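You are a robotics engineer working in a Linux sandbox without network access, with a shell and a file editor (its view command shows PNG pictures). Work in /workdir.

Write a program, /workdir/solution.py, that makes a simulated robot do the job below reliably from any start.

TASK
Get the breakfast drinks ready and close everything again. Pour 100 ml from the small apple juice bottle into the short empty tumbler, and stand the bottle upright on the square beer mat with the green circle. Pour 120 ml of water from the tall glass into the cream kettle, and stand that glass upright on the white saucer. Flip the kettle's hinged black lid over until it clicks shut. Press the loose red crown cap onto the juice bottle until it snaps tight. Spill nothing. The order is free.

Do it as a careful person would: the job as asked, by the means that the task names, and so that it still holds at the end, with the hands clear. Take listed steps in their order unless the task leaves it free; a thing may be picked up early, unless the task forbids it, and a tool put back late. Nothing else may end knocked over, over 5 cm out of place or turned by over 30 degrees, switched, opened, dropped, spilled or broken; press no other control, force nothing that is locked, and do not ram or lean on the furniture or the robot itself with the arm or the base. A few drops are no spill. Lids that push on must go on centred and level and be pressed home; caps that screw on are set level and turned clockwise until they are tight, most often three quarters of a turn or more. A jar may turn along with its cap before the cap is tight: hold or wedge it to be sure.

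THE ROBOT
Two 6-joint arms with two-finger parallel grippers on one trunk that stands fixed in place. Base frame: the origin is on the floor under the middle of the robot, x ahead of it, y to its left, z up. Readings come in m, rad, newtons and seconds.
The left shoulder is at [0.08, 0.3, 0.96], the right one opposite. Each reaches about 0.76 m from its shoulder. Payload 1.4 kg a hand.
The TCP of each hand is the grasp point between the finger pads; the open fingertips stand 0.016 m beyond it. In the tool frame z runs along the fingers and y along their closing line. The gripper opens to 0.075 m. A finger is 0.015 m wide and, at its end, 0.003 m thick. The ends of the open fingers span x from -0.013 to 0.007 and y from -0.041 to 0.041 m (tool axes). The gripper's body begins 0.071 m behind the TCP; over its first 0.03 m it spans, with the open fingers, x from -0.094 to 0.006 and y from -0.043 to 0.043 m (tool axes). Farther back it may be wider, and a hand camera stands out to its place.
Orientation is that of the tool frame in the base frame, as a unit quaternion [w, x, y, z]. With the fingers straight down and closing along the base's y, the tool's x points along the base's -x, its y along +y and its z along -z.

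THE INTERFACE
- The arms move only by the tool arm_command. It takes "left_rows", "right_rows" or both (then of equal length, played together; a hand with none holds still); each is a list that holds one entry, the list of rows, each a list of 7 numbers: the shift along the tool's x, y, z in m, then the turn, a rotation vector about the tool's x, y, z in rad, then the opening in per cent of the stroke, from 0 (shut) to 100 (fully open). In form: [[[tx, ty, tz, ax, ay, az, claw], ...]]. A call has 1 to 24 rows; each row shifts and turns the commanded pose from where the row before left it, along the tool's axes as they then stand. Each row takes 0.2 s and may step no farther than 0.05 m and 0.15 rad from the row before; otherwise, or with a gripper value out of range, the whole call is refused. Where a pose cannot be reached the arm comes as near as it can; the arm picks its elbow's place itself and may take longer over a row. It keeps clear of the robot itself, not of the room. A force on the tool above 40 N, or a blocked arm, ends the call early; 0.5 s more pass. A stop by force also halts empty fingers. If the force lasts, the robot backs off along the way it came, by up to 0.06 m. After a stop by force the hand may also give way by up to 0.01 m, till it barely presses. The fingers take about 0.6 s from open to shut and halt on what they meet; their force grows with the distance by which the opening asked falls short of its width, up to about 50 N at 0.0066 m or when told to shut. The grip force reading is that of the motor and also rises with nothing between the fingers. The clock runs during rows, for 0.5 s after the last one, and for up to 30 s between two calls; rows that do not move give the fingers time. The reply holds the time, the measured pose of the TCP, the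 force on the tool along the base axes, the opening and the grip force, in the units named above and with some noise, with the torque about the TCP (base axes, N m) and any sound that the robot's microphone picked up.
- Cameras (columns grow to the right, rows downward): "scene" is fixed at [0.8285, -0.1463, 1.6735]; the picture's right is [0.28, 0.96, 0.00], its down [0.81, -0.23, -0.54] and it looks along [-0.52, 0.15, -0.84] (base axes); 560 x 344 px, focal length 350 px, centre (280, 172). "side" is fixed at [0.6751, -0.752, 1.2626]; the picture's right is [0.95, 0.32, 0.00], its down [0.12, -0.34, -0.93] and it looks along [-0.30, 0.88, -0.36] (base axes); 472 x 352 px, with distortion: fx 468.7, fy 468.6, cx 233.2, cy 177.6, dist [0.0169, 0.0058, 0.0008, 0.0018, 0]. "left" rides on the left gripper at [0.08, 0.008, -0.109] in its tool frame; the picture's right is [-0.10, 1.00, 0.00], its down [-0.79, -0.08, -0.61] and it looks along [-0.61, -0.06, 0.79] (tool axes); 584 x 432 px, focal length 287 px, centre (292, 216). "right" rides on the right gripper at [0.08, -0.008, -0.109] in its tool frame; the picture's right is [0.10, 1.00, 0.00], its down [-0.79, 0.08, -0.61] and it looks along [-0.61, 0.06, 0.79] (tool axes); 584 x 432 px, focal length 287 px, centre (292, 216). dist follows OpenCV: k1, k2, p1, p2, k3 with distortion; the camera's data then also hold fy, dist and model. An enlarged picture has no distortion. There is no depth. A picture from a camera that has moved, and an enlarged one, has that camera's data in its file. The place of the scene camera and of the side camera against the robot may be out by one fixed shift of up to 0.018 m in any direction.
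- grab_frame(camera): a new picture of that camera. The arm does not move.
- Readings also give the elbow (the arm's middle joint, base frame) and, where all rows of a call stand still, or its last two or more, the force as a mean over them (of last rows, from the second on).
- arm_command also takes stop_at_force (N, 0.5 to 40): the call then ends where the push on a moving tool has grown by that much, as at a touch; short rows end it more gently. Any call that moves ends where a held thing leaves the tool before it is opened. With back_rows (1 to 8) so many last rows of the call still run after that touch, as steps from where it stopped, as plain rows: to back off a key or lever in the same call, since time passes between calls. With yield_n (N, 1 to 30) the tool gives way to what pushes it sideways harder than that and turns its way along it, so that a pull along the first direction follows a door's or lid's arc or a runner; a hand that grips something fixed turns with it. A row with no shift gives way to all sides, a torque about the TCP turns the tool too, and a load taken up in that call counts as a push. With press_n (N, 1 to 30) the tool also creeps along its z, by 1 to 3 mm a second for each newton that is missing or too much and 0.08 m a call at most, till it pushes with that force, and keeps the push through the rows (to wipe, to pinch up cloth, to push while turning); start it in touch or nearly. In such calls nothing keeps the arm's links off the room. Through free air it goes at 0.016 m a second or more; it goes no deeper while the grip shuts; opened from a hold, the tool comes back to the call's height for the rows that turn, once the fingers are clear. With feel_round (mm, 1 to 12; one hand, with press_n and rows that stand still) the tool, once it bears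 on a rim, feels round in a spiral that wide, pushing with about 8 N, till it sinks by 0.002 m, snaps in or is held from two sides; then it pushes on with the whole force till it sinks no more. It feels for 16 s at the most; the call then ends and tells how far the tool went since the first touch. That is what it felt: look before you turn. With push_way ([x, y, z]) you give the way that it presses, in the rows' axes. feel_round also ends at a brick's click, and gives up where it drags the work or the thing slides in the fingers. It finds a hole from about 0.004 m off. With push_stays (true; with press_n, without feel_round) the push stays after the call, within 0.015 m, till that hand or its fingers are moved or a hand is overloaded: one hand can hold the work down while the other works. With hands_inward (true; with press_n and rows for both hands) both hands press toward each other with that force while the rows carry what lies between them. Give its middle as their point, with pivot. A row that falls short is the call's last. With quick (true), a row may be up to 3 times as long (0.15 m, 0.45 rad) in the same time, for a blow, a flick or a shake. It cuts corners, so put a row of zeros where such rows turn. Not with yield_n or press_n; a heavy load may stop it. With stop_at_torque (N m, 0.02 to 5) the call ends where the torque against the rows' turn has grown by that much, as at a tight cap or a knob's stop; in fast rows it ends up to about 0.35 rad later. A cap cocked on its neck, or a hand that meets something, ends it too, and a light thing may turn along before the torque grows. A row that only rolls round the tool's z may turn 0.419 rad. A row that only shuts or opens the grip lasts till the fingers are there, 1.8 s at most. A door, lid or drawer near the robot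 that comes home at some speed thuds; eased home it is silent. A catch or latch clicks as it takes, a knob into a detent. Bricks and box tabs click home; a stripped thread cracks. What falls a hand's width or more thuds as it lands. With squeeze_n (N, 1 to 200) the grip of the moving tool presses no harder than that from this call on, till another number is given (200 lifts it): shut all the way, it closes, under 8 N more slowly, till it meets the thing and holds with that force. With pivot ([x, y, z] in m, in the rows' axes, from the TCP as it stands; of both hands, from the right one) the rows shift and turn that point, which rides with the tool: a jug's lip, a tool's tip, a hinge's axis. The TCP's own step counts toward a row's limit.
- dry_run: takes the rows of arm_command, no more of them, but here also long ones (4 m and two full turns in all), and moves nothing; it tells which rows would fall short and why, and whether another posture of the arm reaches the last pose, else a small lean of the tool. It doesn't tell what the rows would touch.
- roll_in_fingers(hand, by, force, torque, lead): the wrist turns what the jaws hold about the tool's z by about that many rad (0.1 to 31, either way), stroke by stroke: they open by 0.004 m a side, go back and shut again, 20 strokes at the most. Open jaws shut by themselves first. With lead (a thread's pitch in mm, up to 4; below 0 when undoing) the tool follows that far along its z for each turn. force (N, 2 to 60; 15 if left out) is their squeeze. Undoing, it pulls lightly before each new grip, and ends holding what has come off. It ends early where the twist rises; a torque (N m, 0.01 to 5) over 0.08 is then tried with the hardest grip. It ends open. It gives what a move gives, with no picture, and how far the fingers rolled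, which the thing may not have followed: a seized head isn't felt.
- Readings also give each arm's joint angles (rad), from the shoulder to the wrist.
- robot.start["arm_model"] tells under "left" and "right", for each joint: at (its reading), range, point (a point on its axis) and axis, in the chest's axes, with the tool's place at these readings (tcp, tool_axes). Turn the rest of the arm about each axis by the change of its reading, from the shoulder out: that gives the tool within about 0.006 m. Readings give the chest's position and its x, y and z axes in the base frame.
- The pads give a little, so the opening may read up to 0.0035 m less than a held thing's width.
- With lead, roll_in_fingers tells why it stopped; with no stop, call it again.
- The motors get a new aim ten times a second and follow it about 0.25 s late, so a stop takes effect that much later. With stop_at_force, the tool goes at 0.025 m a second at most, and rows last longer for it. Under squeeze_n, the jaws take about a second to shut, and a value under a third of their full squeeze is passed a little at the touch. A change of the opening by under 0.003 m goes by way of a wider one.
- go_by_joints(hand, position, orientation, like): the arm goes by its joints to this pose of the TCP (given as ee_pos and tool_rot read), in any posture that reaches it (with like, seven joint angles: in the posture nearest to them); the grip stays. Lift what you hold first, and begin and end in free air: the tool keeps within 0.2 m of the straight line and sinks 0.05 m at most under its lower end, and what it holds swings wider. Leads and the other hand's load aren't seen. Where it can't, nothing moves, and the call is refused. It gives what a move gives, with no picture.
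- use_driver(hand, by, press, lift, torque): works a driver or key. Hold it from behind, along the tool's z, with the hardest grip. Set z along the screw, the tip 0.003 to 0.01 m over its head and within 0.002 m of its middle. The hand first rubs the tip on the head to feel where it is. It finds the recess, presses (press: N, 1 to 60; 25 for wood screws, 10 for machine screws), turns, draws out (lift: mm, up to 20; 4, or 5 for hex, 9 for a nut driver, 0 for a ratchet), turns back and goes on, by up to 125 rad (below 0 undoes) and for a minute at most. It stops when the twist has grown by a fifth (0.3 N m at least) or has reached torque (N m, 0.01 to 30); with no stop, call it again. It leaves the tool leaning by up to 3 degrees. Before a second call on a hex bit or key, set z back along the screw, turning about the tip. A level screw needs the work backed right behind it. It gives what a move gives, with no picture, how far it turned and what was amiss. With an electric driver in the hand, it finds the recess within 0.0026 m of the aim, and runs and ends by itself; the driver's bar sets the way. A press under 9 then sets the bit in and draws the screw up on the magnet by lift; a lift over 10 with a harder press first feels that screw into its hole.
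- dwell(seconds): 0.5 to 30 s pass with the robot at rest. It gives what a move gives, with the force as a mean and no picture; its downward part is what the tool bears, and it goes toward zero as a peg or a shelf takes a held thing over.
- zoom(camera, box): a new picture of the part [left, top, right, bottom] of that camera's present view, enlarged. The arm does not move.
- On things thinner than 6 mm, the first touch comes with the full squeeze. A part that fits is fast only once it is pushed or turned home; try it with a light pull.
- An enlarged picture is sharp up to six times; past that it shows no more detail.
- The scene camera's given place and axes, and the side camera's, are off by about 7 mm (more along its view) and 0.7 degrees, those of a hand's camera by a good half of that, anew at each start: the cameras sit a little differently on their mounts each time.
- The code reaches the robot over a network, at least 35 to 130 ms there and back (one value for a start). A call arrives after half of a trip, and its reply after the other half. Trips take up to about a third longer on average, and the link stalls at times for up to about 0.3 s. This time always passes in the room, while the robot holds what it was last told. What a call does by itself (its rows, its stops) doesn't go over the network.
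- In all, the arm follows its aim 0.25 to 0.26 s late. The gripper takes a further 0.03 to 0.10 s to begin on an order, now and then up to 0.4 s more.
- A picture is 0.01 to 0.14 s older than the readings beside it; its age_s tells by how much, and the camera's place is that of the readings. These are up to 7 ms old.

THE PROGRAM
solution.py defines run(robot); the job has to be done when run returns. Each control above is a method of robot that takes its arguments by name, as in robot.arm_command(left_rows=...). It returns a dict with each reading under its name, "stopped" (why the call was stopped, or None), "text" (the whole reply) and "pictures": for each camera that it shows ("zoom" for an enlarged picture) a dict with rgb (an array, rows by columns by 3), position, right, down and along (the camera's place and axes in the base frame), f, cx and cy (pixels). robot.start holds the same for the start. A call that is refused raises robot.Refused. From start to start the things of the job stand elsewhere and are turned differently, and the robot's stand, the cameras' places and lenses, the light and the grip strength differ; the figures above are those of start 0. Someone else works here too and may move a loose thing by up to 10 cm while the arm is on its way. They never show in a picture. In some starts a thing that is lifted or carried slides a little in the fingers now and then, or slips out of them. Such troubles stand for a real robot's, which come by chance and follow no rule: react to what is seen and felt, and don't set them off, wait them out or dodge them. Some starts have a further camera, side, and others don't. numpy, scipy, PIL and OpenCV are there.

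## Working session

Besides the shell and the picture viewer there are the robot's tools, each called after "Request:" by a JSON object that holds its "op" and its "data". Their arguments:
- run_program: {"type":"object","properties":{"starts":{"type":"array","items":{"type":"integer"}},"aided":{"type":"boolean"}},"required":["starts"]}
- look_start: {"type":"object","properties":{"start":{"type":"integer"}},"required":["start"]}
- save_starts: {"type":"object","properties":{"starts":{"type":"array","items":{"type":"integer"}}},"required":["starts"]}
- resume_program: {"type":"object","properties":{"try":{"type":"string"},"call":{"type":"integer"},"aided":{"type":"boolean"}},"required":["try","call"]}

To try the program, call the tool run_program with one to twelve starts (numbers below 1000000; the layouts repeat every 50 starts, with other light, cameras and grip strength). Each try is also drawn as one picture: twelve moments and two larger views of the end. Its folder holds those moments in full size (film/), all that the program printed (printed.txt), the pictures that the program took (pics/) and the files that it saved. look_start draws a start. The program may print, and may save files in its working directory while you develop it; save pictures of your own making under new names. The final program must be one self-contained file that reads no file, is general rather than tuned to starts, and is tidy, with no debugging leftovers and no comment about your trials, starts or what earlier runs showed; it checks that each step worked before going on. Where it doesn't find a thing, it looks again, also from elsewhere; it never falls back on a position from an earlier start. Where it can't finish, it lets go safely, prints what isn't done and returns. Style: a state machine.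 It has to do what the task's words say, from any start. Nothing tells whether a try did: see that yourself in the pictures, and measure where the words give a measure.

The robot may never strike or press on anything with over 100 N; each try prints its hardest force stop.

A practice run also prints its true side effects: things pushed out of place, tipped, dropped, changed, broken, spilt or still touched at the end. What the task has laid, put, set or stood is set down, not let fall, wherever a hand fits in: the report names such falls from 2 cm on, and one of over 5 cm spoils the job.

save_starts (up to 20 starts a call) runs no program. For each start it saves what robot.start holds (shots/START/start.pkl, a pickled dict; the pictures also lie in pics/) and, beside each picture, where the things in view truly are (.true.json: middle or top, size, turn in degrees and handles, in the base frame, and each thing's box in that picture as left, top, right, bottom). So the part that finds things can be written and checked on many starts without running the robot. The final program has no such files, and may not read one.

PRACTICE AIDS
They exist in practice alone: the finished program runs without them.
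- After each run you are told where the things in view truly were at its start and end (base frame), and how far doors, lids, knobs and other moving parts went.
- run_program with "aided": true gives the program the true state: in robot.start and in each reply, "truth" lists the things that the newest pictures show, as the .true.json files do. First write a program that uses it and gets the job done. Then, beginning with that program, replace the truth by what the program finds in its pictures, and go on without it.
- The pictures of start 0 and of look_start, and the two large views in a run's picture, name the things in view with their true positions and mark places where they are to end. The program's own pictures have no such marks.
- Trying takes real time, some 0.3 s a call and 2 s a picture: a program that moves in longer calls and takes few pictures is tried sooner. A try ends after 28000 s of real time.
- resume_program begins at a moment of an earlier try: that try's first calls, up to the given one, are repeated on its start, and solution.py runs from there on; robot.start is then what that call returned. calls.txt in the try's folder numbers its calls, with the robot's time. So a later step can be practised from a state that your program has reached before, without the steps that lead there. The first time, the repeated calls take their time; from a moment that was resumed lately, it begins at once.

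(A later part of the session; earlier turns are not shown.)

```bash
cd /workdir && cat src/c_planning.py
```

```text
# ---------------------------------------------------------------------------------------------------------------
# Planning: every choice of a pose or a path is the one with the most room to things, robot and joint limits.
# ---------------------------------------------------------------------------------------------------------------

AMPLE, TIGHT, LEAST_MERIT = 0.035, 0.006, -0.02
GRIP_DEPTH = 0.005
APPROACH = 0.085
HOVER = 0.06
DROOP = 0.045
CLUTTER_HEIGHT = 0.15
ROBOT_POSTS = [[-0.05, 0, 0.035, 0, 2, 0], [0.06, 0.3, 0.05, 0, 0.99, 0], [0.06, -0.3, 0.05, 0, 0.99, 0]]
GRIPS = {"bottle": [(15, 0.084), (21, 0.082), (27, 0.084), (32, 0.088)],
         "glass": [(20, 0.08), (27, 0.08), (10, 0.11), (15, 0.095), (25, 0.095), (35, 0.1), (45, 0.11)]}
CAP_PITCHES = rad([0, 12, 20])
CAP_OPENING = 0.05


def balls_in_hand(name, grip):
    """The balls of a vessel in the tool frame; grip is the vessel's pose in that frame."""
    balls = VESSELS[name].balls()
    return np.column_stack([apply(grip, balls[:, :3]), balls[:, 3]])


def post_distance(centres, radii, posts):
    posts = np.asarray(posts, np.float32)
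    centres = centres.astype(np.float32)[..., None, :]
    out = np.hypot(centres[..., 0] - posts[:, 0], centres[..., 1] - posts[:, 1]) - posts[:, 2]
    over = np.maximum(posts[:, 3] - centres[..., 2], centres[..., 2] - posts[:, 4])
    distance = np.hypot(np.maximum(out, 0), np.maximum(over, 0)) + np.minimum(np.maximum(out, over), 0) - posts[:, 5]
    return (distance.min(-1) - radii).min(-1)


class Space:
    """What one arm has to keep clear of. The table beyond x = far counts as cluttered."""

    def __init__(self, chain, posts, far):
        self.chain, self.posts, self.far = chain, ROBOT_POSTS + posts, far

    def room(self, tools, balls, load=NO_BALLS, resting=False, reaching_down=0):
        """Least distance for each tool pose. A resting load and the first few balls may touch the table."""
        joints, slack = self.chain.solve(tools.reshape(-1, 4, 4))
        room = np.minimum(slack * 0.2, 0.1)
        on_tool = np.vstack([balls, load])
        reachable = np.flatnonzero(slack > 0)
        for part in np.array_split(reachable, len(reachable) // 300 + 1):
            centres, radii = self.chain.balls(joints[part], on_tool)
            x, y, z = np.moveaxis(centres, -1, 0)
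            floor = z - TABLE_Z
            floor[:, :reaching_down] = 1
            if resting:
                floor[:, len(balls):len(on_tool)] = 1
            crossbar = np.hypot(np.maximum(x - 0.15, 0), np.maximum(z - 0.865, 0))
            clutter = np.maximum(np.minimum(self.far - x, 0.65 - np.abs(y)), z - TABLE_Z - CLUTTER_HEIGHT)
            fixed = (np.minimum.reduce([floor + 0.008, crossbar, clutter + 0.01]) - radii).min(-1)
            shoulder, elbow, _, _ = self.chain.links(joints[part])
            along = unit(elbow - shoulder)[:, None]
            offset = centres[:, :len(on_tool)] - shoulder[:, None]
            offset -= along * np.clip((offset * along).sum(-1, keepdims=True), 0, UPPER_ARM)
            own = (np.linalg.norm(offset, axis=-1) - on_tool[:, 3]).min(-1) - 0.045
            room[part] = np.minimum.reduce([room[part], fixed, own, post_distance(centres, radii, self.posts)])
        return room.reshape(tools.shape[:-2])

    def route(self, start, goal, balls, load=NO_BALLS):
        """The poses of a short, free path, or None. With a load the tool goes straight and turns about the vertical."""
        rng, level = np.random.default_rng(0), len(load) > 0
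        ends = self.room(np.array([start, goal]), balls, load)

        def poses_of(corners):
            if level:
                return densify(corners, 0.015, 0.1)
            joints = self.chain.joints(np.array(corners))
            counts = (np.abs(np.diff(joints, axis=0)) @ [30, 30, 25, 15, 12, 8]).astype(int) + 2
            return self.chain.tool(np.vstack([np.linspace(a, b, n) for a, b, n in zip(joints, joints[1:], counts)]))

        def shortfall(poses):
            wanted = np.full(len(poses), 0.03)
            for end, room in zip((start, goal), ends):
                distance, angle = gap_between(poses, end)
                wanted = np.minimum(wanted, room - 0.003 + 0.15 * (distance + 0.1 * angle))
            if np.abs(np.diff(self.chain.joints(poses), axis=0)).max(initial=0) > 0.6:
                return 1.0
            return (wanted - self.room(poses, balls, load)).max()

        def raised(frame, height):
            return shifted(frame, UP * max(0, height - frame[2, 3]))

        heights = max(start[2, 3], goal[2, 3]) + np.array([0, 0.04, 0.08, 0.13, 0.19])
        paths = [[start, goal]] + [[start, raised(start, h), raised(goal, h), goal] for h in heights]
        middles = blend(start, goal, rng.uniform(0.1, 0.9, 800))
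        turns = rng.normal(0, 0.45, (800, 3)) * (UP if level else 1)
        middles = pose(middles[:, :3, 3] + rng.normal([-0.03, 0, 0.06], [0.1, 0.1, 0.07], (800, 3)),
                       rot(turns) @ middles[:, :3, :3])
        for middle in middles[self.room(middles, balls, load) > 0.03][:90]:
            first, last = (raised(end, min(middle[2, 3], end[2, 3] + rng.uniform(-0.1, 0.25))) for end in (start, goal))
            paths.append([start, first, middle, last, goal])
        paths.sort(key=lambda path: np.dot([1, 0.1], np.sum(gap_between(np.array(path[:-1]), np.array(path[1:])), 1)))
        best, least = None, 0.018
        reachable = (path for path in paths if self.chain.solve(np.array(path[1:-1] or [goal]))[1].min() > 0)
        for poses in map(poses_of, reachable):
            lack = shortfall(poses)
            if lack <= 0:
                return poses
            if lack < least:
                best, least = poses, lack
        return best


def worth(room):
    """What a clearance is worth: no more once it is ample, and much less once it is tight."""
    return np.minimum(room, AMPLE) + 3 * np.minimum(room - TIGHT, 0)


def search(merit_of, low, high, count):
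    """The best parameters between two bounds, by sampling and narrowing in; also their merit."""
    rng = np.random.default_rng(0)
    low, high = np.array(low, float), np.array(high, float)
    samples = rng.uniform(low, high, (count, len(low)))
    for spread in (0.08, 0.04, 0.02):
        best = samples[np.argsort(-merit_of(samples))[:12]]
        samples = np.vstack([best, np.repeat(best, 20, 0) + rng.normal(0, spread, (240, len(low))) * (high - low)])
        samples = np.clip(samples, low, high)
    merits = merit_of(samples)
    return samples[merits.argmax()], merits.max()


def side_grip(pitch, height):
    """A vessel's pose in the tool frame when it is gripped from the side at this height."""
    axes = tool_axes(0, pitch)
    return np.linalg.inv(pose(UP * height + GRIP_DEPTH * axes[:, 2], axes))


def top_grip(pitch):
    """The cap's pose in the tool frame when it is gripped from above, with the fingertips on the table."""
    return pose([-0.003, 0, FINGER_END - 0.0015], rot_about(1, np.pi + pitch))


def standing_tools(place, grip, yaws):
    """Tool poses that hold a thing upright at a place."""
    return pose(place, rot_about(2, yaws)) @ np.linalg.inv(grip)


def plan_stand(space, name, place, grip):
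    """The best tool pose at a standing vessel, the shift to where the open hand is clear of it, and the merit."""
    vessel = VESSELS[name]
    yaws, slopes = (grid.ravel() for grid in np.meshgrid(rad(np.arange(-130, 131, 5.0)), [0.3, 0.8, 1.6, 4.0]))
    tools = standing_tools(place, grip, yaws)
    over_top = place[2] + vessel.height + 0.045 - tools[:, 2, 3]
    aways = (UP * slopes[:, None] - heading(yaws)) * np.minimum(APPROACH, over_top / slopes)[:, None]
    outward = shifted(tools[:, None], np.linspace(0, 1, 5)[:, None] * aways[:, None])
    upward = shifted(tools[:, None], np.array([0, HOVER / 2, HOVER])[:, None] * UP)
    own_posts = posts_of(name, pose(place), None)
    room = np.minimum.reduce([
        space.room(outward, hand_balls()).min(1),
        space.room(upward, hand_balls(2 * vessel.radius), balls_in_hand(name, grip), resting=True).min(1),
        post_distance(apply(outward, BODY_BALLS[:, :3]), BODY_BALLS[:, 3], own_posts).min(1) + 0.012])
    merit = worth(room) - 0.003 * np.abs(space.chain.joints(tools)[:, 4]) - 0.001 * np.abs(slopes - 0.8)
    best = merit.argmax()
    return tools[best], aways[best], merit[best]


def plan_cap(space, place, grip):
    """The best tool pose that holds the cap level at a place; also its merit."""
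    tools = standing_tools(place, grip, rad(np.arange(-180, 180, 5.0)))
    upward = shifted(tools[:, None], np.array([0, 0.025, 0.05])[:, None] * UP)
    room = space.room(upward, hand_balls(CAP_OPENING), reaching_down=6)
    merit = np.minimum(room.min(1), AMPLE) - 0.003 * np.abs(space.chain.joints(tools)[:, 5])
    return tools[merit.argmax()], merit.max()


def plan_capping(table):
    """The merit, the hand and the grip that serve best to take the cap and set it on; upright fingers are preferred."""
    mouth, options = table.place("bottle") + VESSELS["bottle"].height * UP, []
    for hand in SIDE:
        for pitch in CAP_PITCHES:
            grip = top_grip(pitch)
            merit = min(plan_cap(table.space(hand, ["cap"]), table.place("cap"), grip)[1],
                        plan_cap(table.space(hand, ["cap", "bottle"]), mouth, grip)[1])
            options.append((merit - 0.05 * pitch, (merit, hand, grip)))
    return max(options, key=lambda option: option[0])[1]


class Pour:
    """Poses of a vessel that tilts toward a receiver, with its lip over the receiver once it is ready to flow.

    way: the direction of the tilt; turn: the hand's yaw from it; gap: the lip's height over the rim; aside: how far
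    the stream falls beside the middle; unwind: how far the hand yaws back as the vessel comes upright.
    The stream is thrown the farther the more the vessel tilts. As drips fall behind it, it is aimed as far
    ahead as a margin to the rim allows.
    """

    LOWERING, RIM_MARGIN = rad(12), 0.038

    def __init__(self, drink, place, choice, merit=None):
        self.drink, self.place, self.choice, self.merit = drink, place, choice, merit
        self.vessel, self.receiver = VESSELS[drink.vessel], VESSELS[drink.receiver]
        self.way, self.turn, self.gap, self.aside, self.unwind = np.moveaxis(choice, -1, 0)

    def vessel_pose(self, tilt):
        toward, across, ready = heading(self.way), heading(self.way + np.pi / 2), self.drink.ready_tilt

        def axes_at(angle, spin):
            return rot(across * np.asarray(angle)[..., None]) @ rot_about(2, self.way + self.turn + spin)

        flowing = np.maximum(tilt, ready)
        lip = self.vessel.mouth * heading(-self.turn) + self.vessel.height * UP
        over = self.receiver.height + self.gap + 0.03 * np.maximum(1 / np.tan(flowing), 0)
        thrown = np.interp(flowing, rad([66, 90]), [0.07, 0.225]) * np.sqrt(2 * self.gap / 9.81)
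        ahead = self.receiver.bores[-1] - self.RIM_MARGIN - np.abs(self.aside) / 3 - thrown
        aim = self.place + ahead[..., None] * toward + self.aside[..., None] * across + over[..., None] * UP
        foot = aim - (axes_at(flowing, 0) @ lip[..., None])[..., 0]
        lift = np.asarray(np.interp(tilt, [0, ready - self.LOWERING, ready], [0.05, 0.025, 0]))
        return pose(foot + lift[..., None] * UP, axes_at(tilt, self.unwind * np.clip(1 - tilt / ready, 0, 1)))


def stream_room(drink, grip, turns):
    """How far the hand keeps from the stream, for each of its turns from the direction of the tilt."""
    vessel = VESSELS[drink.vessel]
    balls, lips = hand_balls(2 * vessel.radius), vessel.mouth * heading(-turns) + vessel.height * UP
    axes = rot_about(1, drink.most_tilt - rad(8)) @ rot_about(2, turns)
    from_lips = apply(np.linalg.inv(grip), balls[:, :3]) - lips[:, None]
    ahead, aside, above = np.moveaxis(from_lips @ np.swapaxes(axes, 1, 2), -1, 0)
    distances = np.linalg.norm([np.minimum(ahead - 0.012, 0), aside, np.maximum(above, 0)], axis=0) - balls[:, 3]
    return distances.min(-1) - 0.45 * vessel.mouth


def plan_pour(space, drink, place, grip, former=None):
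    """The best way to pour from a held vessel into the receiver at a place, or the former way while that is as good."""
    ready, most = drink.ready_tilt, drink.most_tilt
    tilts = np.array([0, ready - Pour.LOWERING, 0, ready / 3, 2 * ready / 3, ready, (ready + most) / 2, most])
    drooping = np.arange(len(tilts)) < 2
    balls, load = hand_balls(2 * VESSELS[drink.vessel].radius), balls_in_hand(drink.vessel, grip)
    leeway = 0.8 * (VESSELS[drink.receiver].bores[-1] - 0.028)

    def merit_of(choices):
        tools = Pour(drink, place, choices[:, None]).vessel_pose(tilts) @ np.linalg.inv(grip)
        joints, slack = space.chain.solve(tools[:, 2:])
        good = (slack.min(1) > 0) & (np.abs(np.diff(joints, axis=1)).max((1, 2)) < 1.2)
        room = np.full(len(choices), -0.2)
        drooped = shifted(tools[good], -DROOP * drooping[:, None] * UP)
        room[good] = (space.room(drooped, balls, load) + 0.02 * drooping).min(1)
        _, turn, gap, aside, unwind = choices.T
        return (worth(np.minimum(room, 0.022)) + 0.017 + np.minimum(stream_room(drink, grip, turn) - 0.009, 0)
                - 0.12 * (gap - 0.02) - 0.15 * np.abs(aside) - 0.025 * np.abs(np.cos(turn))
                - 0.003 * np.abs(joints[:, -1, 4]) - 0.003 * np.abs(unwind))

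    if former and merit_of(former.choice[None])[0] > min(former.merit - 0.002, 0.015):
        return Pour(drink, place, former.choice, former.merit)
    low, high = [-np.pi, rad(-130), 0.015, -leeway, -0.8], [np.pi, rad(130), 0.18, leeway, 0.8]
    return Pour(drink, place, *search(merit_of, low, high, 4000))


def plan_transfer(table, drink):
    """The merit, the hand and the side grip that serve best to take, pour and set down a vessel."""
    name, options = drink.vessel, []
    places = [table.place(name), table.seat(drink.stand)]
    for hand in SIDE:
        free = table.space(hand, [name])
        for pitch, height in GRIPS[name]:
            grip = side_grip(rad(pitch), height)
            ends = [plan_stand(table.space(hand, [name] + table.under(place)), name, place, grip)[2]
                    for place in places]
            options.append((ends, hand, grip, free))
    best = (-np.inf, None, None)
    for ends, hand, grip, free in sorted(options, key=lambda option: -min(option[0])):
        if 0.8 * min(ends) + 0.2 * AMPLE > best[0] + 0.002:
            merits = ends + [plan_pour(free, drink, table.place(drink.receiver), grip).merit]
            best = max(best, (0.8 * min(merits) + 0.2 * np.mean(merits), hand, grip), key=lambda option: option[0])
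    return best


def lid_stroke(kettle, choice, angles):
    """Tool poses whose shut fingertips lie on the lid's top at these angles.

    choice: the touched spot (from the hinge, to the side), the tool's yaw and pitch at first and at last, its roll.
    """
    reach, aside, yaw, pitch, last_yaw, last_pitch, roll = np.moveaxis(choice, -1, 0)
    done = np.clip(1 - angles / LID_OPEN, 0, 1)
    axes = tool_axes(yaw + done * (last_yaw - yaw), pitch + done * (last_pitch - pitch), roll)
    lid, spot = lid_frame(kettle, angles), np.stack([-reach, aside, 0 * reach + LID_TOP + 0.004], -1)
    return lid @ pose(spot, np.swapaxes(lid[..., :3, :3], -1, -2) @ axes) @ pose([0.003, 0, 0.004 - FINGER_END])


def plan_lid(space, kettle):
    """The best stroke that folds the lid shut, in a space without the lid; also its merit."""
    angles = np.r_[LID_BEHIND, np.linspace(LID_OPEN, 0, 5)]
    to_lid = np.linalg.inv(lid_frame(kettle, np.minimum(angles, LID_OPEN)))
    balls = hand_balls(0)[4:]
    lid = [[-LID_MIDDLE, 0, LID_RADIUS, LID_TOP - LID_THICKNESS, LID_TOP, 0], [*LID_KNOB[:2], 0.013, 0, 0.028, 0]]

    def merit_of(choices):
        tools = lid_stroke(kettle, choices[:, None], angles)
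        joints, slack = space.chain.solve(tools)
        good = (slack.min(1) > 0) & (np.abs(np.diff(joints, axis=1)).max((1, 2)) < 0.7)
        room = np.full(len(choices), -0.2)
        from_lid = post_distance(apply(to_lid @ tools[good], balls[:, :3]), balls[:, 3], lid)
        room[good] = np.minimum(space.room(tools[good], balls) + 0.01, from_lid + 0.012).min(1)
        reach, aside, yaw, pitch, last_yaw, last_pitch, roll = choices.T
        on_lid = np.minimum(LID_RADIUS - np.hypot(reach - LID_MIDDLE, aside),
                            np.hypot(reach + LID_KNOB[0], aside) - 0.008)
        return (np.minimum(room, AMPLE) + 2 * np.minimum(on_lid - 0.018, 0) + 0.2 * reach + 0.006 * np.sin(last_pitch)
                - 0.004 * (np.abs(last_yaw - yaw) + np.abs(last_pitch - pitch)) - 0.001 * np.abs(roll))

    return search(merit_of, [0.055, -0.036, -1.9, -0.1, -1.9, 0.3, -1.9], [0.095, 0.036, 1.9, 1.5, 1.9, 1.5, 1.9], 5000)


def plan_lookout(space, camera, balls, points, blockers, former):
    """A tool pose from which the hand's camera sees the points well and otherwise than from the former places."""
    middle = points.mean(0)

    def cameras_of(choices):
        way, rise, distance, roll = choices.T
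        axes = tool_axes(way, rise, roll)
        return pose(middle - distance[:, None] * axes[..., 2], axes @ rot_about(0, -0.35))

    def merit_of(choices):
        cameras = cameras_of(choices)
        room = space.room(cameras @ np.linalg.inv(camera), balls)
        eyes = cameras[room > 0, :3, 3]
        rays, to_balls = points - eyes[:, None], blockers[:, :3] - eyes[:, None]
        ahead = unit(rays) @ np.swapaxes(to_balls, 1, 2)
        crossed = (to_balls ** 2).sum(-1)[:, None] - ahead ** 2 < blockers[:, 3] ** 2
        hidden = np.ones(len(choices))
        hidden[room > 0] = (crossed & (ahead > 0) & (ahead < np.linalg.norm(rays, axis=-1)[..., None])).any(-1).mean(-1)
        way, rise, distance, _ = choices.T
        glare = np.clip(np.cos(way) * np.cos(rise) - 0.35, 0, 1)
        repeated = sum(np.exp(-np.linalg.norm(cameras[:, :3, 3] - place, axis=-1) / 0.15) for place in former)
        return (60 * np.minimum(room - AMPLE, 0) - 2 * hidden - glare - repeated
                - 0.7 * np.abs(rise - 0.8) - 0.5 * distance)

    choice, merit = search(merit_of, [-np.pi, 0.45, 0.25, -np.pi], [np.pi, 1.35, 0.75, np.pi], 8000)
    return cameras_of(choice[None])[0] @ np.linalg.inv(camera), merit
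```

```bash
cd /workdir && cat src/f_finding.py src/b_things.py
```

```text
# ---------------------------------------------------------------------------------------------------------------
# Finding the things, and finding out from them where the cameras and the hands truly are.
# ---------------------------------------------------------------------------------------------------------------

ARM_SPREAD = np.r_[rad([0.6, 0.6, 0.6, 2, 2, 3]), [0.002] * 3, 0.0035, 0.0035, 0.005, rad([0.35] * 3)]
SCENE_SPREAD = np.r_[0.011, 0.011, 0.015, rad([0.6] * 3)]
PIVOT = 0.07 * UP
LEAST_SLANT = rad(25)


class Rig:
    """The true arms and camera mounts; the values tell, in standard deviations, how far they are off."""

    def __init__(self, home, values=np.zeros(36)):
        self.home, self.values, self.chains = home, values, {}
        mounts = {"scene": values[30:] * SCENE_SPREAD}
        for hand, part in zip(SIDE, values[:30].reshape(2, 15) * ARM_SPREAD):
            shift = (Chain(hand).tool(home[hand]) - Chain(hand, part[:6]).tool(home[hand]))[:3, 3]
            self.chains[hand], mounts[hand] = Chain(hand, part[:6], shift + part[6:9]), part[9:]
        self.mounts = {name: pose(mount[:3], rot(mount[3:])) for name, mount in mounts.items()}

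    def place(self, views):
        for name, mount in self.mounts.items():
            group = [view for view in views if view.name == name]
            if name in SIDE and group:
                for view, tool in zip(group, self.chains[name].tool(np.array([view.joints for view in group]))):
                    view.camera = tool @ view.on_tool @ mount
            else:
                for view in group:
                    view.camera = view.given @ mount


def calibrate(rig, things, sightings):
    """The rig and the things' poses that explain the sightings best, and the share of these that they do explain.

    A sighting holds a view, a thing's name, a point on that thing, the pixel where it shows and that pixel's doubt.
    """
    names, views = sorted({sighting[1] for sighting in sightings}), list({sighting[0]: 0 for sighting in sightings})
    seen_in, seen, points, pixels, doubts = zip(*sightings)
    index = np.array([names.index(name) for name in seen])
    points = np.array([apply(things[name], [point])[0] for name, point in zip(seen, points)])
    centres, focals = np.array([view.centre for view in seen_in]), np.array([[view.focal] for view in seen_in])

    def shifts(values):
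        return np.pad(values[36:].reshape(-1, 2) * 0.03, ((0, 0), (0, 1)))

    def misses(values):
        Rig(rig.home, values[:36]).place(views)
        cameras = np.array([view.camera for view in seen_in])
        local = ((points + shifts(values)[index] - cameras[:, :3, 3])[:, None] @ cameras[:, :3, :3])[:, 0]
        return (centres + focals * local[:, :2] / local[:, 2:] - pixels) / np.array(doubts)[:, None]

    values = np.r_[rig.values, np.zeros(2 * len(names))]
    for tolerance in (40, 20, 10, 5, 3, 3, 2, 2):
        miss = misses(values)
        slopes = np.array([(misses(values + 1e-4 * step) - miss).ravel() / 1e-4 for step in np.eye(len(values))])
        trusted = slopes * np.repeat(1 / (1 + (miss ** 2).sum(1) / tolerance ** 2) ** 2, 2)
        values -= np.linalg.solve(trusted @ slopes.T + np.eye(len(values)), trusted @ miss.ravel() + values)
    fitting = np.mean(np.linalg.norm(misses(values), axis=1) < 3)
    moved = {name: shifted(things[name], shift) for name, shift in zip(names, shifts(values))}
    return Rig(rig.home, values[:36]), {**things, **moved}, fitting


def grid(reach, step):
    axes = [np.arange(-round(r / step), round(r / step) + 1) * step for r in reach]
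    return np.stack(np.meshgrid(*axes), -1).reshape(-1, len(reach))


def fit(views, edges_of, frame, reach, blockers=NO_BALLS, finest=0.0006):
    """The pose near a frame that suits the views best, its edges' mean agreement, and how many views' worth showed.

    reach: how far to search along and about the frame's axes; turns count as arcs at the distance of PIVOT.
    """
    reach = np.array(reach, float)
    for step in [step for step in (0.007, 0.002, 0.0006, 0.0002) if finest <= step < reach.max() / 1.5]:
        moves = grid(reach, step)
        frames = frame @ pose(PIVOT + moves[:, :3], rot(moves[:, 3:] / PIVOT[2])) @ pose(-PIVOT)
        total = np.zeros((2, len(frames)))
        for view in views:
            edge_map = EdgeMap(view, frame[:3, 3], 0.4 * step, blockers)
            for part in np.array_split(np.arange(len(frames)), len(frames) // 800 + 1):
                points, tangents, weights = edges_of(frames[part], view.camera[:3, 3], 18 if len(frames) > 3000 else 48)
                total[:, part] += np.array(edge_map.agreement(points, tangents, weights)) / weights.shape[-1]
        best = total[0].argmax()
        frame, (score, seen), reach = frames[best], total[:, best], np.minimum(reach, 1.3 * step)
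    return frame, score / max(seen, 0.3), seen


def match(edge_map, name, frame, reach):
    """The shift in pixels by which a thing's outline suits a view best; its agreement and its share in sight."""
    edges, scale = outline(name, frame, edge_map.view.camera[:3, 3], 48), edge_map.view.scale(frame[:3, 3])
    step = 0.7 * max(1.0, 0.0007 * scale)
    shifts = grid([reach * scale] * 2, step)
    for _ in range(2):
        scores, seen = np.array(edge_map.agreement(*edges, shifts[:, None])) / max(edges[2].sum(), 1)
        shift, score, share = shifts[scores.argmax()], scores.max(), seen[scores.argmax()]
        shifts = shift + grid([step] * 2, step / 7)
    return shift, score, share


def image_shift(edge_map, name, frame, reach):
    """By how many pixels a thing's outline lies off in a view, or None if it does not show well within reach."""
    shift, score, share = match(edge_map, name, frame, reach)
    return shift if share > 0.5 and score > 0.35 * share else None


def presence(name, frame, views, blockers):
    """The summed agreement and share in sight of a thing's outline; each view may be off by its camera's error."""
    total = np.zeros(2)
    for view in views:
        edge_map = EdgeMap(view, frame[:3, 3], 0.0007, blockers)
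        total += match(edge_map, name, frame, 0.008 if view.name in SIDE else 0.005)[1:]
    return total


def sightings_of(name, frame, views, blockers):
    middle = UP * (VESSELS[name].height * 0.6 if name in VESSELS else DISCS[name][1])
    place = apply(frame, [middle])[0]
    for view in views:
        if view.inside(view.project(place)):
            reach = 0.006 if view.name in SIDE else 0.02
            shift = image_shift(EdgeMap(view, place, 0.0007, blockers), name, frame, reach)
            if shift is not None:
                yield view, name, middle, view.project(place) + shift, max(0.5, 0.0008 * view.scale(place))


def end_shifts(edge_map, name, frame):
    """By how many pixels the foot and the mouth of a vessel lie off in a view, or None unless both show well.

    Each has an outer and an inner edge; both have to match, lest one be taken for the other.
    """
    vessel, view = VESSELS[name], edge_map.view
    shift = image_shift(edge_map, name, frame, 0.01)
    if shift is None:
        return None
    near = bearing(seen_from(frame, view.camera[:3, 3])) + np.linspace(-1.4, 1.4, 32)
    all_round = np.arange(48) * np.pi / 24
    foot = [circle(radius, height, near) for height, radius in (vessel.outer[1], vessel.inner[0])]
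    mouth = [circle(radius, vessel.height, all_round) for radius in (vessel.mouth, vessel.bores[-1])]
    steps, ends = grid([0.01, 0.01], 0.00025), []
    shifts = shift + view.scale(frame[:3, 3]) * steps
    for rings, least in ((foot, 0.38), (mouth, 0.24)):
        outer, inner = (edge_map.agreement(*joined(frame, [ring]), shifts[:, None])[0] / ring[2].size for ring in rings)
        scores = (outer + inner + 2 * np.minimum(outer, inner)) / 4
        best = (scores - 4000 * (steps ** 2).sum(-1)).argmax()
        if scores[best] < least:
            return None
        ends.append(shifts[best])
    return ends


def read_volume(name, frame, views, span, blockers):
    """The millilitres in an upright vessel by where the liquid's surface shows between foot and mouth, or None.

    Views from nearly straight above tell too little and are left out.
    """
    vessel = VESSELS[name]
    levels = np.arange(vessel.inner[0, 0] + 0.004, vessel.height - 0.012, 0.00025)
    levels = levels[(vessel.volume(levels) > span[0]) & (vessel.volume(levels) < span[1])]
    ring, tangents, weights = circle(1, 0, np.arange(72) * np.pi / 36)
    points = apply(frame, levels[:, None] * UP)[:, None] + vessel.bore(levels)[:, None, None] * ring
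    scores, seen = np.zeros((2, len(levels)))
    for view in [view for view in views if unit(view.camera[:3, 3] - frame[:3, 3])[2] < np.cos(LEAST_SLANT)]:
        edge_map = EdgeMap(view, frame[:3, 3], 0.0003, blockers)
        ends = end_shifts(edge_map, name, frame)
        if ends is not None:
            shifts = ends[0] + (ends[1] - ends[0]) * levels[:, None, None] / vessel.height
            scores, seen = (scores, seen) + np.array(edge_map.agreement(points, tangents, weights, shifts)) / len(ring)
    best = scores.argmax()
    rival = scores[np.abs(levels - levels[best]) > 0.004].max(initial=0)
    say('      level', name, dump('level', name=name, views=views, frame=frame, span=span, blockers=blockers), [v.name for v in views], '%.4f %.1f ml q %.2f seen %.2f rival %.2f' % (levels[best], vessel.volume(levels[best]), scores[best] / max(seen[best], 0.01), seen[best], rival / max(scores[best], 0.01)))
    if seen[best] > 0.5 and scores[best] > max(0.45 * seen[best], 1.2 * rival):
        return float(vessel.volume(levels[best]))
    return None


# ---------------------------------------------------------------------------------------------------------------
# The things on the table. Profiles are rows of (height, radius); a thing's place is the middle of its foot.
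# ---------------------------------------------------------------------------------------------------------------

WEIR = 0.59


def segment(radius, cut):
    """The area of a circle beyond a line at this distance from its middle."""
    cut = np.clip(cut / radius, -1, 1)
    return radius ** 2 * (np.arccos(cut) - cut * np.sqrt(1 - cut ** 2))


class Vessel:
    """A body of revolution that holds liquid."""

    def __init__(self, outer, inner):
        self.outer, self.inner = np.array(outer), np.array(inner)
        self.height, self.mouth = self.outer[-1]
        self.radius = self.outer[:, 1].max()
        self.levels = np.linspace(self.inner[0, 0], self.height, 150)
        self.bores = np.interp(self.levels, *self.inner.T)
        self.slice_ml = 1e6 * (self.levels[1] - self.levels[0])

    def outer_radius(self, height):
        return np.interp(height, *self.outer.T)

    def bore(self, height):
        return np.interp(height, *self.inner.T)

    def volume(self, level):
        """Millilitres in the upright vessel when filled to this height above its foot."""
        areas = np.pi * self.bores ** 2
        return np.interp(level, self.levels, (np.cumsum(areas) - areas / 2 - areas[0] / 2) * self.slice_ml)

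    def holds(self, tilt, head=0.0):
        """The millilitres in the vessel at a tilt while the surface stands so high over the lip."""
        cuts = self.bores[-1] - (self.height - self.levels) / np.tan(tilt) - head / np.sin(tilt)
        return segment(self.bores, cuts).sum(-1) * self.slice_ml

    def onset(self, volume):
        """The tilt at which so many millilitres begin to run out."""
        tilts = rad(np.arange(100, 30, -1.0))
        return np.interp(volume, self.holds(tilts[:, None]), tilts)

    def poured(self, volume, tilts, seconds):
        """The millilitres that have run over the lip, as over a weir, after each of these tilts has lasted so long."""
        heads, mouth, out = np.linspace(0, 0.05, 26), self.bores[-1], [0.0]
        flows = 1e6 * WEIR * segment(mouth, mouth - heads) * np.sqrt(9.81 * heads)
        for tilt in tilts:
            head = np.interp(volume - out[-1], self.holds(tilt, heads[:, None]), heads)
            out.append(out[-1] + seconds * np.interp(np.sqrt(head), np.sqrt(heads), flows ** 0.25) ** 4)
        return np.array(out[1:])

    def balls(self):
        """Balls (x, y, z, radius) that cover the vessel: along its axis and round its foot and mouth."""
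        heights = np.linspace(0.028, self.height - self.mouth, 6)
        core = np.column_stack([0 * heights, 0 * heights, heights, self.outer_radius(heights)])
        ring = heading(np.arange(8) * np.pi / 4)
        edges = [np.column_stack([ring * (r - 0.006) + UP * h, np.full(8, 0.007)])
                 for h, r in ((0.006, self.outer[1, 1]), (self.height - 0.006, self.mouth))]
        return np.vstack([core] + edges)


VESSELS = {
    "bottle": Vessel([(0, 0.025), (0.004, 0.0278), (0.097, 0.0278), (0.12, 0.0235), (0.14, 0.0178), (0.158, 0.013),
                      (0.19, 0.0125)],
                     [(0.006, 0.0252), (0.097, 0.0252), (0.12, 0.021), (0.14, 0.0152), (0.158, 0.0104),
                      (0.19, 0.0098)]),
    "glass": Vessel([(0, 0.0275), (0.002, 0.0286), (0.15, 0.0304)], [(0.0135, 0.0265), (0.15, 0.0282)]),
    "tumbler": Vessel([(0, 0.0345), (0.002, 0.0357), (0.088, 0.0394)], [(0.015, 0.0336), (0.088, 0.0373)]),
    "kettle": Vessel([(0, 0.076), (0.016, 0.078), (0.196, 0.06)], [(0.02, 0.075), (0.196, 0.057)]),
}
GRIP_WIDTHS = {"bottle": 0.0554, "glass": 0.059, "cap": 0.0285}
EMPTY_WEIGHTS = {"bottle": 2.35, "glass": 2.8}
SEAT_HEIGHTS = {"mat": 0.002, "saucer": 0.006}
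MAT_HEIGHT, MAT_CIRCLE = 0.003, 0.036
SAUCER_RADIUS, SAUCER_HEIGHT = 0.06, 0.014
CAP_RADIUS, CAP_HEIGHT = 0.0148, 0.008
LID_OPEN, LID_RADIUS, LID_MIDDLE, LID_TOP, LID_THICKNESS = rad(82), 0.056, 0.0575, 0.006, 0.012
LID_BEHIND = rad(112)
LID_HINGE = np.array([0.0615, 0.0, 0.199])
LID_KNOB = np.array([-0.0745, 0.0, 0.02])
HANDLE, HANDLE_RADIUS = np.array([[0.075, 0, 0.18], [0.12, 0, 0.174], [0.126, 0, 0.058], [0.085, 0, 0.046]]), 0.0105
SWITCH = 0.111 * heading(rad(-60)) + 0.022 * UP


def lid_frame(kettle, angle):
    """Frame at the hinge, z out of the lid's top, the lid along -x. The kettle's own x points to its handle."""
    return kettle @ pose(LID_HINGE, rot_about(1, angle))


def posts_of(name, frame, lid_angle):
    """Upright rounded cylinders (x, y, radius, bottom, top, padding) that cover a thing."""
    x, y, z = frame[:3, 3]
    if name == "bottle":
        steps = [(0.028, 0.11), (0.025, 0.128), (0.021, 0.145), (0.016, 0.194)]
    elif name == "kettle":
        steps = [(0.078, 0.06), (0.073, 0.12), (0.067, 0.16), (0.063, 0.196)]
    elif name in VESSELS:
        steps = [(VESSELS[name].radius, VESSELS[name].height)]
    else:
        steps = {"saucer": [(SAUCER_RADIUS, SAUCER_HEIGHT)], "cap": [(CAP_RADIUS, CAP_HEIGHT)], "mat": []}[name]
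    posts = [[x, y, radius, z, z + top, 0] for radius, top in steps]
    if name == "kettle":
        parts = apply(frame, [[0.125, 0, 0], [0.1, 0, 0], [0.078, 0, 0], [-0.06, 0, 0], SWITCH])
        spans = [(0.014, 0.04, 0.19), (0.014, 0.03, 0.197), (0.014, 0.03, 0.197), (0.019, 0.16, 0.196),
                 (0.022, 0, 0.035)]
        posts += [[p[0], p[1], radius, z + low, z + top, 0] for p, (radius, low, top) in zip(parts, spans)]
        if lid_angle is not None:
            posts += lid_posts(frame, lid_angle)
    return posts


def widened(posts, by):
    return [[x, y, radius + by, *rest] for x, y, radius, *rest in posts]


def lid_posts(kettle, angle):
    ring = np.vstack([0.046 * heading(np.arange(14) * np.pi / 7), 0.022 * heading(np.arange(6) * np.pi / 3)])
    points = apply(lid_frame(kettle, angle), np.vstack([ring - [LID_MIDDLE, 0, 0], LID_KNOB]))
    return [[x, y, 0, z, z, 0.011] for x, y, z in points]
```

```bash
cd /workdir && cat src/d_arm.py src/dev.py tools/lib.py tools/probe.py
```

```text
# ---------------------------------------------------------------------------------------------------------------
# Driving an arm. Its joints are springs with friction, so each command leads the goal by the sag that the load will
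# cause and by the drag of each joint that has to move.
# ---------------------------------------------------------------------------------------------------------------

SAG = 1 / np.array([80.0, 80.0, 80.0, 10.0, 10.0, 10.0])
FLEX = np.array([0.001, 0.001, 0.001, 0.006, 0.012, 0.012])
DRAG = rad([0.17, 0.5, 0.27, 0.2, 0.27, 0.24])
ROW_TIME, ROW_STEP, ROW_TURN, MOST_ROWS = 0.2, 0.048, 0.145, 24
NARROWING = 0.005
PARKED = {"left": rad([48, -27, 110, 70, -4, 7]), "right": rad([-48, -27, 110, 70, 4, -7])}


class Trouble(Exception):
    """A step cannot go on as planned."""


class Arm:
    """One arm with its gripper.

    goal and tool: where the tool should be and where it truly is; aim and reading: the same as the robot has them.
    """

    def __init__(self, robot, hand):
        self.robot, self.hand = robot, hand
        self.chain = self.nominal = Chain(hand)
        self.opening, self.trim, self.drag, self.sense = STROKE, np.zeros(6), DRAG, np.zeros(6)
        self.held = self.grip = self.first_grip = self.first_width = self.way_out = None
        self.weight, self.slipped, self.heard = 0.0, False, ""
        self.take(robot.start)
        self.goal = self.aim = self.reading

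    def take(self, reply):
        w, x, y, z = reply[self.hand + "_tool_rot"]
        self.reading = pose(reply[self.hand + "_ee_pos"], Rotation.from_quat([x, y, z, w]).as_matrix())
        self.motors, self.width = self.nominal.joints(self.reading), reply[self.hand + "_width"]
        self.posture = list(reply[self.hand + "_joint angles"])
        self.heard += " ".join(line for line in reply["text"].splitlines() if "heard" in line)
        if self.held and self.width < self.first_width - NARROWING:
            self.report_slip()

    def hold(self, name, grip):
        self.held, self.grip, self.first_grip, self.first_width, self.slipped = name, grip, grip, self.width, False

    def report_slip(self):
        if not self.slipped:
            self.slipped = True
            raise Trouble(f"the {self.held} slipped in the fingers")

    @property
    def load_point(self):
        return apply(self.grip, [0.065 * UP])[0] if self.held in VESSELS else np.array([0, 0, FINGER_END])

    @property
    def joints(self):
        return self.motors - self.weight * FLEX * self.chain.lever_arms(self.motors, self.load_point)

    @property
    def tool(self):
        return self.chain.tool(self.joints)

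    @property
    def parked(self):
        return np.abs(self.chain.joints(self.goal) - PARKED[self.hand]).max() < 0.01

    @property
    def borne(self):
        """The weight that the hand truly bears, by how far the joints hang under their aim."""
        give = SAG * self.chain.lever_arms(self.joints, self.load_point)
        return (self.nominal.joints(self.aim) - self.drag * self.sense - self.motors) @ give / (give @ give)

    def use(self, chain):
        self.goal, self.chain = chain.tool(self.chain.joints(self.goal)), chain

    def balls(self):
        return hand_balls(max(self.width, self.opening))

    def load(self):
        return balls_in_hand(self.held, self.grip) if self.held in VESSELS else NO_BALLS

    def body(self, load):
        """Balls in the base frame that cover the arm as it stands."""
        return np.column_stack(self.chain.balls(self.joints, np.vstack([hand_balls(self.width), load])))

    def aims_for(self, goals, weights):
        joints = self.chain.joints(goals)
        lead = self.trim + np.reshape(weights, (-1, 1)) * self.chain.lever_arms(joints, self.load_point) * (SAG + FLEX)
        for row, move in zip(lead, np.diff(joints, axis=0, prepend=self.chain.joints(self.goal)[None])):
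            self.sense = np.clip(self.sense + move / 0.0005, -1, 1)
            row += self.drag * self.sense
        self.goal, self.weight = goals[-1], weights[-1]
        return self.nominal.tool(np.clip(joints + lead, JOINT_LOW, JOINT_HIGH))

    def send(self, aims):
        """Rows to these aims. The robot may take the sag under a load for a block; then it is given its aim again."""
        aims, at, blocks = densify(np.concatenate([[self.aim], aims]), ROW_STEP, ROW_TURN), 0, 0
        while at < len(aims) - 1:
            part = aims[at:at + MOST_ROWS + 1]
            steps = np.linalg.inv(part[:-1]) @ part[1:]
            claw = np.full(len(steps), 100 * self.opening / STROKE)
            rows = np.column_stack([steps[:, :3, 3], rotvec(steps[:, :3, :3]), claw])
            reply = self.robot.arm_command(**{self.hand + "_rows": [rows.tolist()]})
            blocked = re.search(r"row (\d+).*blocked", reply["stopped"] or "")
            at += int(blocked[1]) if blocked else len(rows)
            self.aim = aims[at]
            self.take(reply)
            if blocked and self.weight > 0 and blocks < 2:
                blocks += 1
                self.go_to(self.aim)
            elif reply["stopped"]:
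                self.goal, self.aim = self.tool, self.reading
                self.hop(self.goal)
                raise Trouble(reply["stopped"])

    def go_to(self, aim):
        x, y, z, w = Rotation.from_matrix(aim[:3, :3]).as_quat().tolist()
        reply = self.robot.go_by_joints(hand=self.hand, position=aim[:3, 3].tolist(), orientation=[w, x, y, z],
                                        like=self.posture)
        self.aim = aim
        self.take(reply)

    def hop(self, goal, weight=None):
        """A short move that gives the robot its aim outright, where rows only tell how the aim changes."""
        aims = self.aims_for(goal[None], [self.weight if weight is None else weight])
        try:
            self.go_to(aims[0])
        except self.robot.Refused:
            self.send(aims)

    def relax(self):
        """Stays where it is, with no load."""
        self.weight = 0.0
        self.reset_trim()
        self.hop(self.tool)

    def follow(self, path, speed=0.2, spin=0.6, weight=None):
        """Goes smoothly from the present goal through the poses, while the load changes to the given weight."""
        path = np.concatenate([[self.goal], path])
        first, last = self.weight, self.weight if weight is None else weight
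        distance, angle = gap_between(path[:-1], path[1:])
        marks = np.r_[0, np.cumsum(np.maximum(distance / speed, angle / spin) / ROW_TIME + 1e-6)]
        marks *= max(1, abs(last - first) / marks[-1])
        calls = int(np.ceil(marks[-1] / 21))
        length = marks[-1] / calls
        count = int(np.ceil(length)) + (2 if length > 1.5 else 0)
        ease = np.minimum(1, np.minimum(np.arange(1, count + 1), np.arange(count, 0, -1)) / 3)
        for call in range(calls):
            done = length * (call + np.cumsum(ease) / ease.sum())
            at = np.interp(done, marks, np.arange(len(path)))
            index = np.minimum(at.astype(int), len(path) - 2)
            goals = blend(path[index], path[index + 1], at - index)
            self.send(self.aims_for(goals, first + (last - first) * done / marks[-1]))

    def travel(self, path):
        self.reset_trim()
        self.follow(path, *((0.14, 0.5) if self.held in VESSELS else (0.2, 0.68)))

    def swing_to(self, joints):
        self.follow(self.chain.tool(np.linspace(self.chain.joints(self.goal), joints, 20)[1:]), spin=0.68)

    def rebase(self):
        """Takes the present pose as the goal, and learns from the miss how far each joint has to be led."""
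        miss = self.chain.joints(self.goal) - self.joints
        lead = self.trim + self.drag * self.sense + miss
        self.drag = np.clip(self.drag + miss * self.sense / 2, DRAG / 4, DRAG)
        self.trim, self.goal = lead - self.drag * self.sense, self.tool

    def reset_trim(self):
        self.trim, self.drag = np.zeros(6), DRAG

    def settle(self, within=0.002, tries=3):
        goal = self.goal
        for _ in range(tries):
            distance, angle = gap_between(goal, self.tool)
            if distance < within and angle < 0.01:
                break
            self.rebase()
            self.hop(goal)

    def rest(self, seconds=0.5):
        self.take(self.robot.dwell(seconds=seconds))

    def open_to(self, opening):
        self.opening = opening
        self.send([self.aim] * 4)


import pickle,time
LOG=[]
LAST={}
TRUE={}
OUT=open('out.txt','w')
np.set_printoptions(precision=4,suppress=True,linewidth=200)
def say(*a): print('[%d]'%(len(LOG)-1),*a,file=OUT,flush=True)
class Rec:
    def __init__(s,robot): s.r=robot; s.start=robot.start; s.Refused=robot.Refused; s.T=TRUE; s.log('start',{},robot.start,0)
    def log(s,name,kw,rep,dt):
        e={k:v for k,v in rep.items() if k!='pictures'}
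        e['pictures']={c:{k:v for k,v in p.items() if k!='rgb'} for c,p in rep.get('pictures',{}).items()}
        LAST.update(e)
        for t in rep.get('truth') or []:
            o=s.T.get(t['name']); s.T[t['name']]=t
            if o and 'centre' in t and np.linalg.norm(np.subtract(o['centre'],t['centre']))>0.004 and t['name'] not in s.carried(): say('   !!! MOVED',t['name'],o['centre'],t['centre'],name)
        LOG.append((name,kw,e,dt))
        with open('log.pkl','ab') as f: pickle.dump(LOG[-1],f)
        extra=[l for l in rep['text'].split('\n') if not l.startswith(('left','right','chest','time','taken')) and 'its own' not in l]
        if extra or rep.get('stopped'): say('   REPLY',name,rep.get('stopped'),extra)
    def carried(s):
        out=['kettle lid']
        for n in ('bottle','glass','cap'):
            t=s.T.get(NAMES[n])
            if t and any(np.linalg.norm(np.subtract(LAST[h+'_ee_pos'],t['centre']))<0.05 and LAST[h+'_width']<0.065 for h in SIDE): out.append(NAMES[n])
        return out
    def __getattr__(s,name):
        def f(**kw):
            t=time.time(); rep=getattr(s.r,name)(**kw); s.log(name,kw,rep,time.time()-t); return rep
        return f
_init=View.__init__
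def _tag(s,name,picture): _init(s,name,picture); s.index=len(LOG)-1
View.__init__=_tag
def dump(kind,**kw):
    kw['views']=[{k:v for k,v in vars(v).items() if k!='rgb'} for v in kw.get('views',[])]
    with open('dump.pkl','ab') as f: pickle.dump(dict(kw,kind=kind,call=len(LOG)-1,truth=dict(TRUE)),f)
    return ''
NAMES={'bottle':'apple juice bottle','tumbler':'whisky tumbler','mat':'beer mat','cap':'crown cap','glass':'highball glass','kettle':'kettle','saucer':'left saucer'}
def things_of(T):
    out={}
    for n,m in NAMES.items():
        if m not in T: continue
        t=T[m]; p=np.array([*t['centre'][:2],t['foot_top_z'][0]]); y=rad(t['yaw'])
        if n=='kettle': p-=0.0315*heading(y)
        out[n]=pose(p,rot_about(2,y))
    return out
KETTLES={0: [0.508, -0.222], 1: [0.553, -0.143], 2: [0.656, -0.026], 3: [0.544, -0.112], 4: [0.623, -0.1], 5: [0.621, -0.121], 6: [0.632, -0.082], 7: [0.591, -0.15], 8: [0.595, -0.08], 9: [0.672, -0.23], 10: [0.61, -0.106], 11: [0.6, -0.177], 12: [0.631, -0.192], 13: [0.6, -0.09], 14: [0.576, -0.099], 15: [0.679, -0.178], 16: [0.57, -0.066], 17: [0.593, -0.188], 18: [0.629, -0.091], 19: [0.563, -0.166], 20: [0.64, -0.093], 21: [0.63, -0.093], 22: [0.607, -0.122], 23: [0.589, -0.194], 24: [0.499, -0.134], 25: [0.595, -0.126], 26: [0.538, -0.239], 27: [0.576, -0.104], 28: [0.614, -0.167], 29: [0.561, -0.178], 30: [0.601, -0.138], 31: [0.485, -0.142], 32: [0.593, -0.207], 33: [0.702, -0.139], 34: [0.595, -0.095]}
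def which_start(T):
    c=np.array(T['kettle']['centre'][:2]); return min(KETTLES,key=lambda s:np.linalg.norm(c-KETTLES[s]))
def wrap(a): return (a+np.pi)%(2*np.pi)-np.pi
def mm(v): return (np.array(v,float)*1e3).round(1).tolist()
def true_error(name,frame,full=False):
    t=TRUE.get(NAMES[name])
    if not t: return None
    h={'kettle':0,'mat':0,'saucer':0,'cap':0.004}.get(name) if name not in ('bottle','glass','tumbler') else VESSELS[name].height/2
    c=np.array(t['centre'],float)-(0.0315*heading(rad(t['yaw'])) if name=='kettle' else 0)
    e=mm(apply(frame,[[0,0,h]])[0]-c); tilt=np.degrees(np.arccos(min(1,frame[2,2])))
    if name=='kettle': return e[:2]+[round(float(np.degrees(wrap(bearing(frame[:3,0])-rad(t['yaw'])))),1)]
    return e+['tilt %.1f/%s'%(tilt,t.get('tilt'))] if full or tilt>0.01 else e[:2]
def cap_offset():
    c,b=TRUE.get('crown cap'),TRUE.get(NAMES['bottle'])
    return c and b and (mm(np.subtract(c['centre'],b['centre'])-[0,0,0.099]),c.get('tilt'),b.get('tilt'))
#END
import sys,os; sys.path.insert(0,'/workdir/tools')
from runio import load,pics
from mont import mont
from truth import truth,start
import pickle,glob,time
for _f in os.environ.get('MODS','a_geometry b_things c_planning d_arm e_views f_finding g_table h_job').split():
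    exec(compile(open('/workdir/src/%s.py'%_f).read(),_f,'exec'))
np.set_printoptions(precision=2,suppress=True,linewidth=220)
_d=open('/workdir/src/dev.py').read()
exec(_d[_d.index('NAMES='):_d.index('#END')])
def say(*a): pass
TRUE={};LAST={}
def rd(r,h):
    w,x,y,z=r[h+'_tool_rot']; return pose(r[h+'_ee_pos'],Rotation.from_quat([x,y,z,w]).as_matrix())
def dots(im,px,col=(0,255,255),k=1,r=1):
    for u in np.reshape(px,(-1,2)):
        if np.all(np.abs(u)<5000): cv2.circle(im,tuple(int(v) for v in ((u+0.5)*k-0.5)*16),int(r*16),col,-1,cv2.LINE_AA,4)
    return im
def survey_views(run):
    P=pics(run); V=[]; st=load(run)[0][2]
    for p in P:
        if p['i']==0: continue
        v=View(p['cam'],p); v.zoomed=p['zoom']; v.state=p['state']
        if v.name in SIDE:
            r=rd(p['state'],v.name); v.joints=Chain(v.name).joints(r); v.on_tool=np.linalg.inv(r)@v.given
        B=[]
        for h in SIDE:
            c,r=Chain(h).balls(Chain(h).joints(rd(p['state'],h)),hand_balls(p['state'][h+'_width'])); B.append(np.column_stack([c,r]))
        v.robot_balls=np.vstack(B); V.append(v)
    return V,{h:Chain(h).joints(rd(st,h)) for h in SIDE}
def dumps(run,kind):
    f='/workdir/runs/%s/dump.pkl'%run
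    if not os.path.exists(f): return
    from PIL import Image
    L=load(run); fh=open(f,'rb')
    while True:
        try: e=pickle.load(fh)
        except Exception: break
        if e['kind']!=kind: continue
        V=[]
        for d in e['views']:
            v=View.__new__(View); vars(v).update(d); P=L[v.index][2]['pictures']; p=P.get('zoom') or P[v.name]
            v.rgb=np.array(Image.open(p['file']).convert('RGB')); V.append(v)
        e['views']=V; e['run']=run; TRUE.clear(); TRUE.update(e['truth']); yield e
def snap(name,n=0):
    class Fake:
        def __init__(s): s.start=start(n)
    g=dict(globals()); exec(open('/workdir/src/restore.py').read(),g); return g['restore'](Fake(),name),pickle.load(open('/workdir/snaps/%s.pkl'%name,'rb'))
# probe(run, call): replays a try with its own solution up to just before that call; returns module, job and the stack's frames
import sys,os,tempfile,types,gc
sys.path.insert(0,'/workdir/tools')
from runio import load
import numpy as np
from PIL import Image
class Stop(BaseException): pass
def probe(run,call,src=None):
    L=load(run); cwd=os.getcwd(); os.chdir(tempfile.mkdtemp()); frames={}
    def rep(i):
        r=dict(L[i][2]); r['pictures']={c:dict(p,rgb=np.array(Image.open(p['file']).convert('RGB'))) for c,p in r['pictures'].items()}; return r
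    class Replay:
        class Refused(Exception): pass
        def __init__(s): s.start=rep(0); s.i=0
        def __getattr__(s,name):
            def f(**kw):
                s.i+=1; assert L[s.i][0]==name,(s.i,L[s.i][0],name)
                if s.i==call:
                    fr=sys._getframe()
                    while fr: frames.setdefault(fr.f_code.co_name,dict(fr.f_locals)); fr=fr.f_back
                    import pickle,copy
                    J=[o for o in gc.get_objects() if isinstance(o,M.Job)][0]; frames['J']=J; hook(M,J,frames,L); os._exit(0)
                return rep(s.i)
            return f
    M=types.ModuleType('solution'); sys.modules['solution']=M
    exec(compile(open(src or '/workdir/runs/%s/solution.py'%run).read(),'solution','exec'),vars(M))
    M.dump=lambda *a,**k:''
    M.run(Replay())
def hook(M,J,frames,L):
    import pickle
    T=J.table
    S=dict(arms={h:{k:v for k,v in vars(x).items() if k not in ('robot','chain','nominal')} for h,x in J.arms.items()},
           rig=(T.rig.home,T.rig.values),table={k:getattr(T,k) for k in ('things','doubted','lid_angle','far')},
           lenses={c:dict(vars(v)) for c,v in T.lenses.items()},drinks={n:dict(vars(d)) for n,d in J.drinks.items()},
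           job={k:getattr(J,k) for k in ('to_do','part','troubles','presses','source','mouth')},arm=J.arm.hand,drink=J.drink and J.drink.vessel,
           pour=J.pour and (J.pour.place,J.pour.choice,J.pour.merit),true=dict(M.TRUE),
           frames={n:{k:v for k,v in f.items() if isinstance(v,(np.ndarray,int,float,str))} for n,f in frames.items() if n!='J'})
    pickle.dump(S,open('/workdir/snaps/%s_%s.pkl'%(sys.argv[1],sys.argv[2]),'wb')); print('saved',list(frames),flush=True)
if __name__=='__main__': probe(sys.argv[1],int(sys.argv[2]))
```

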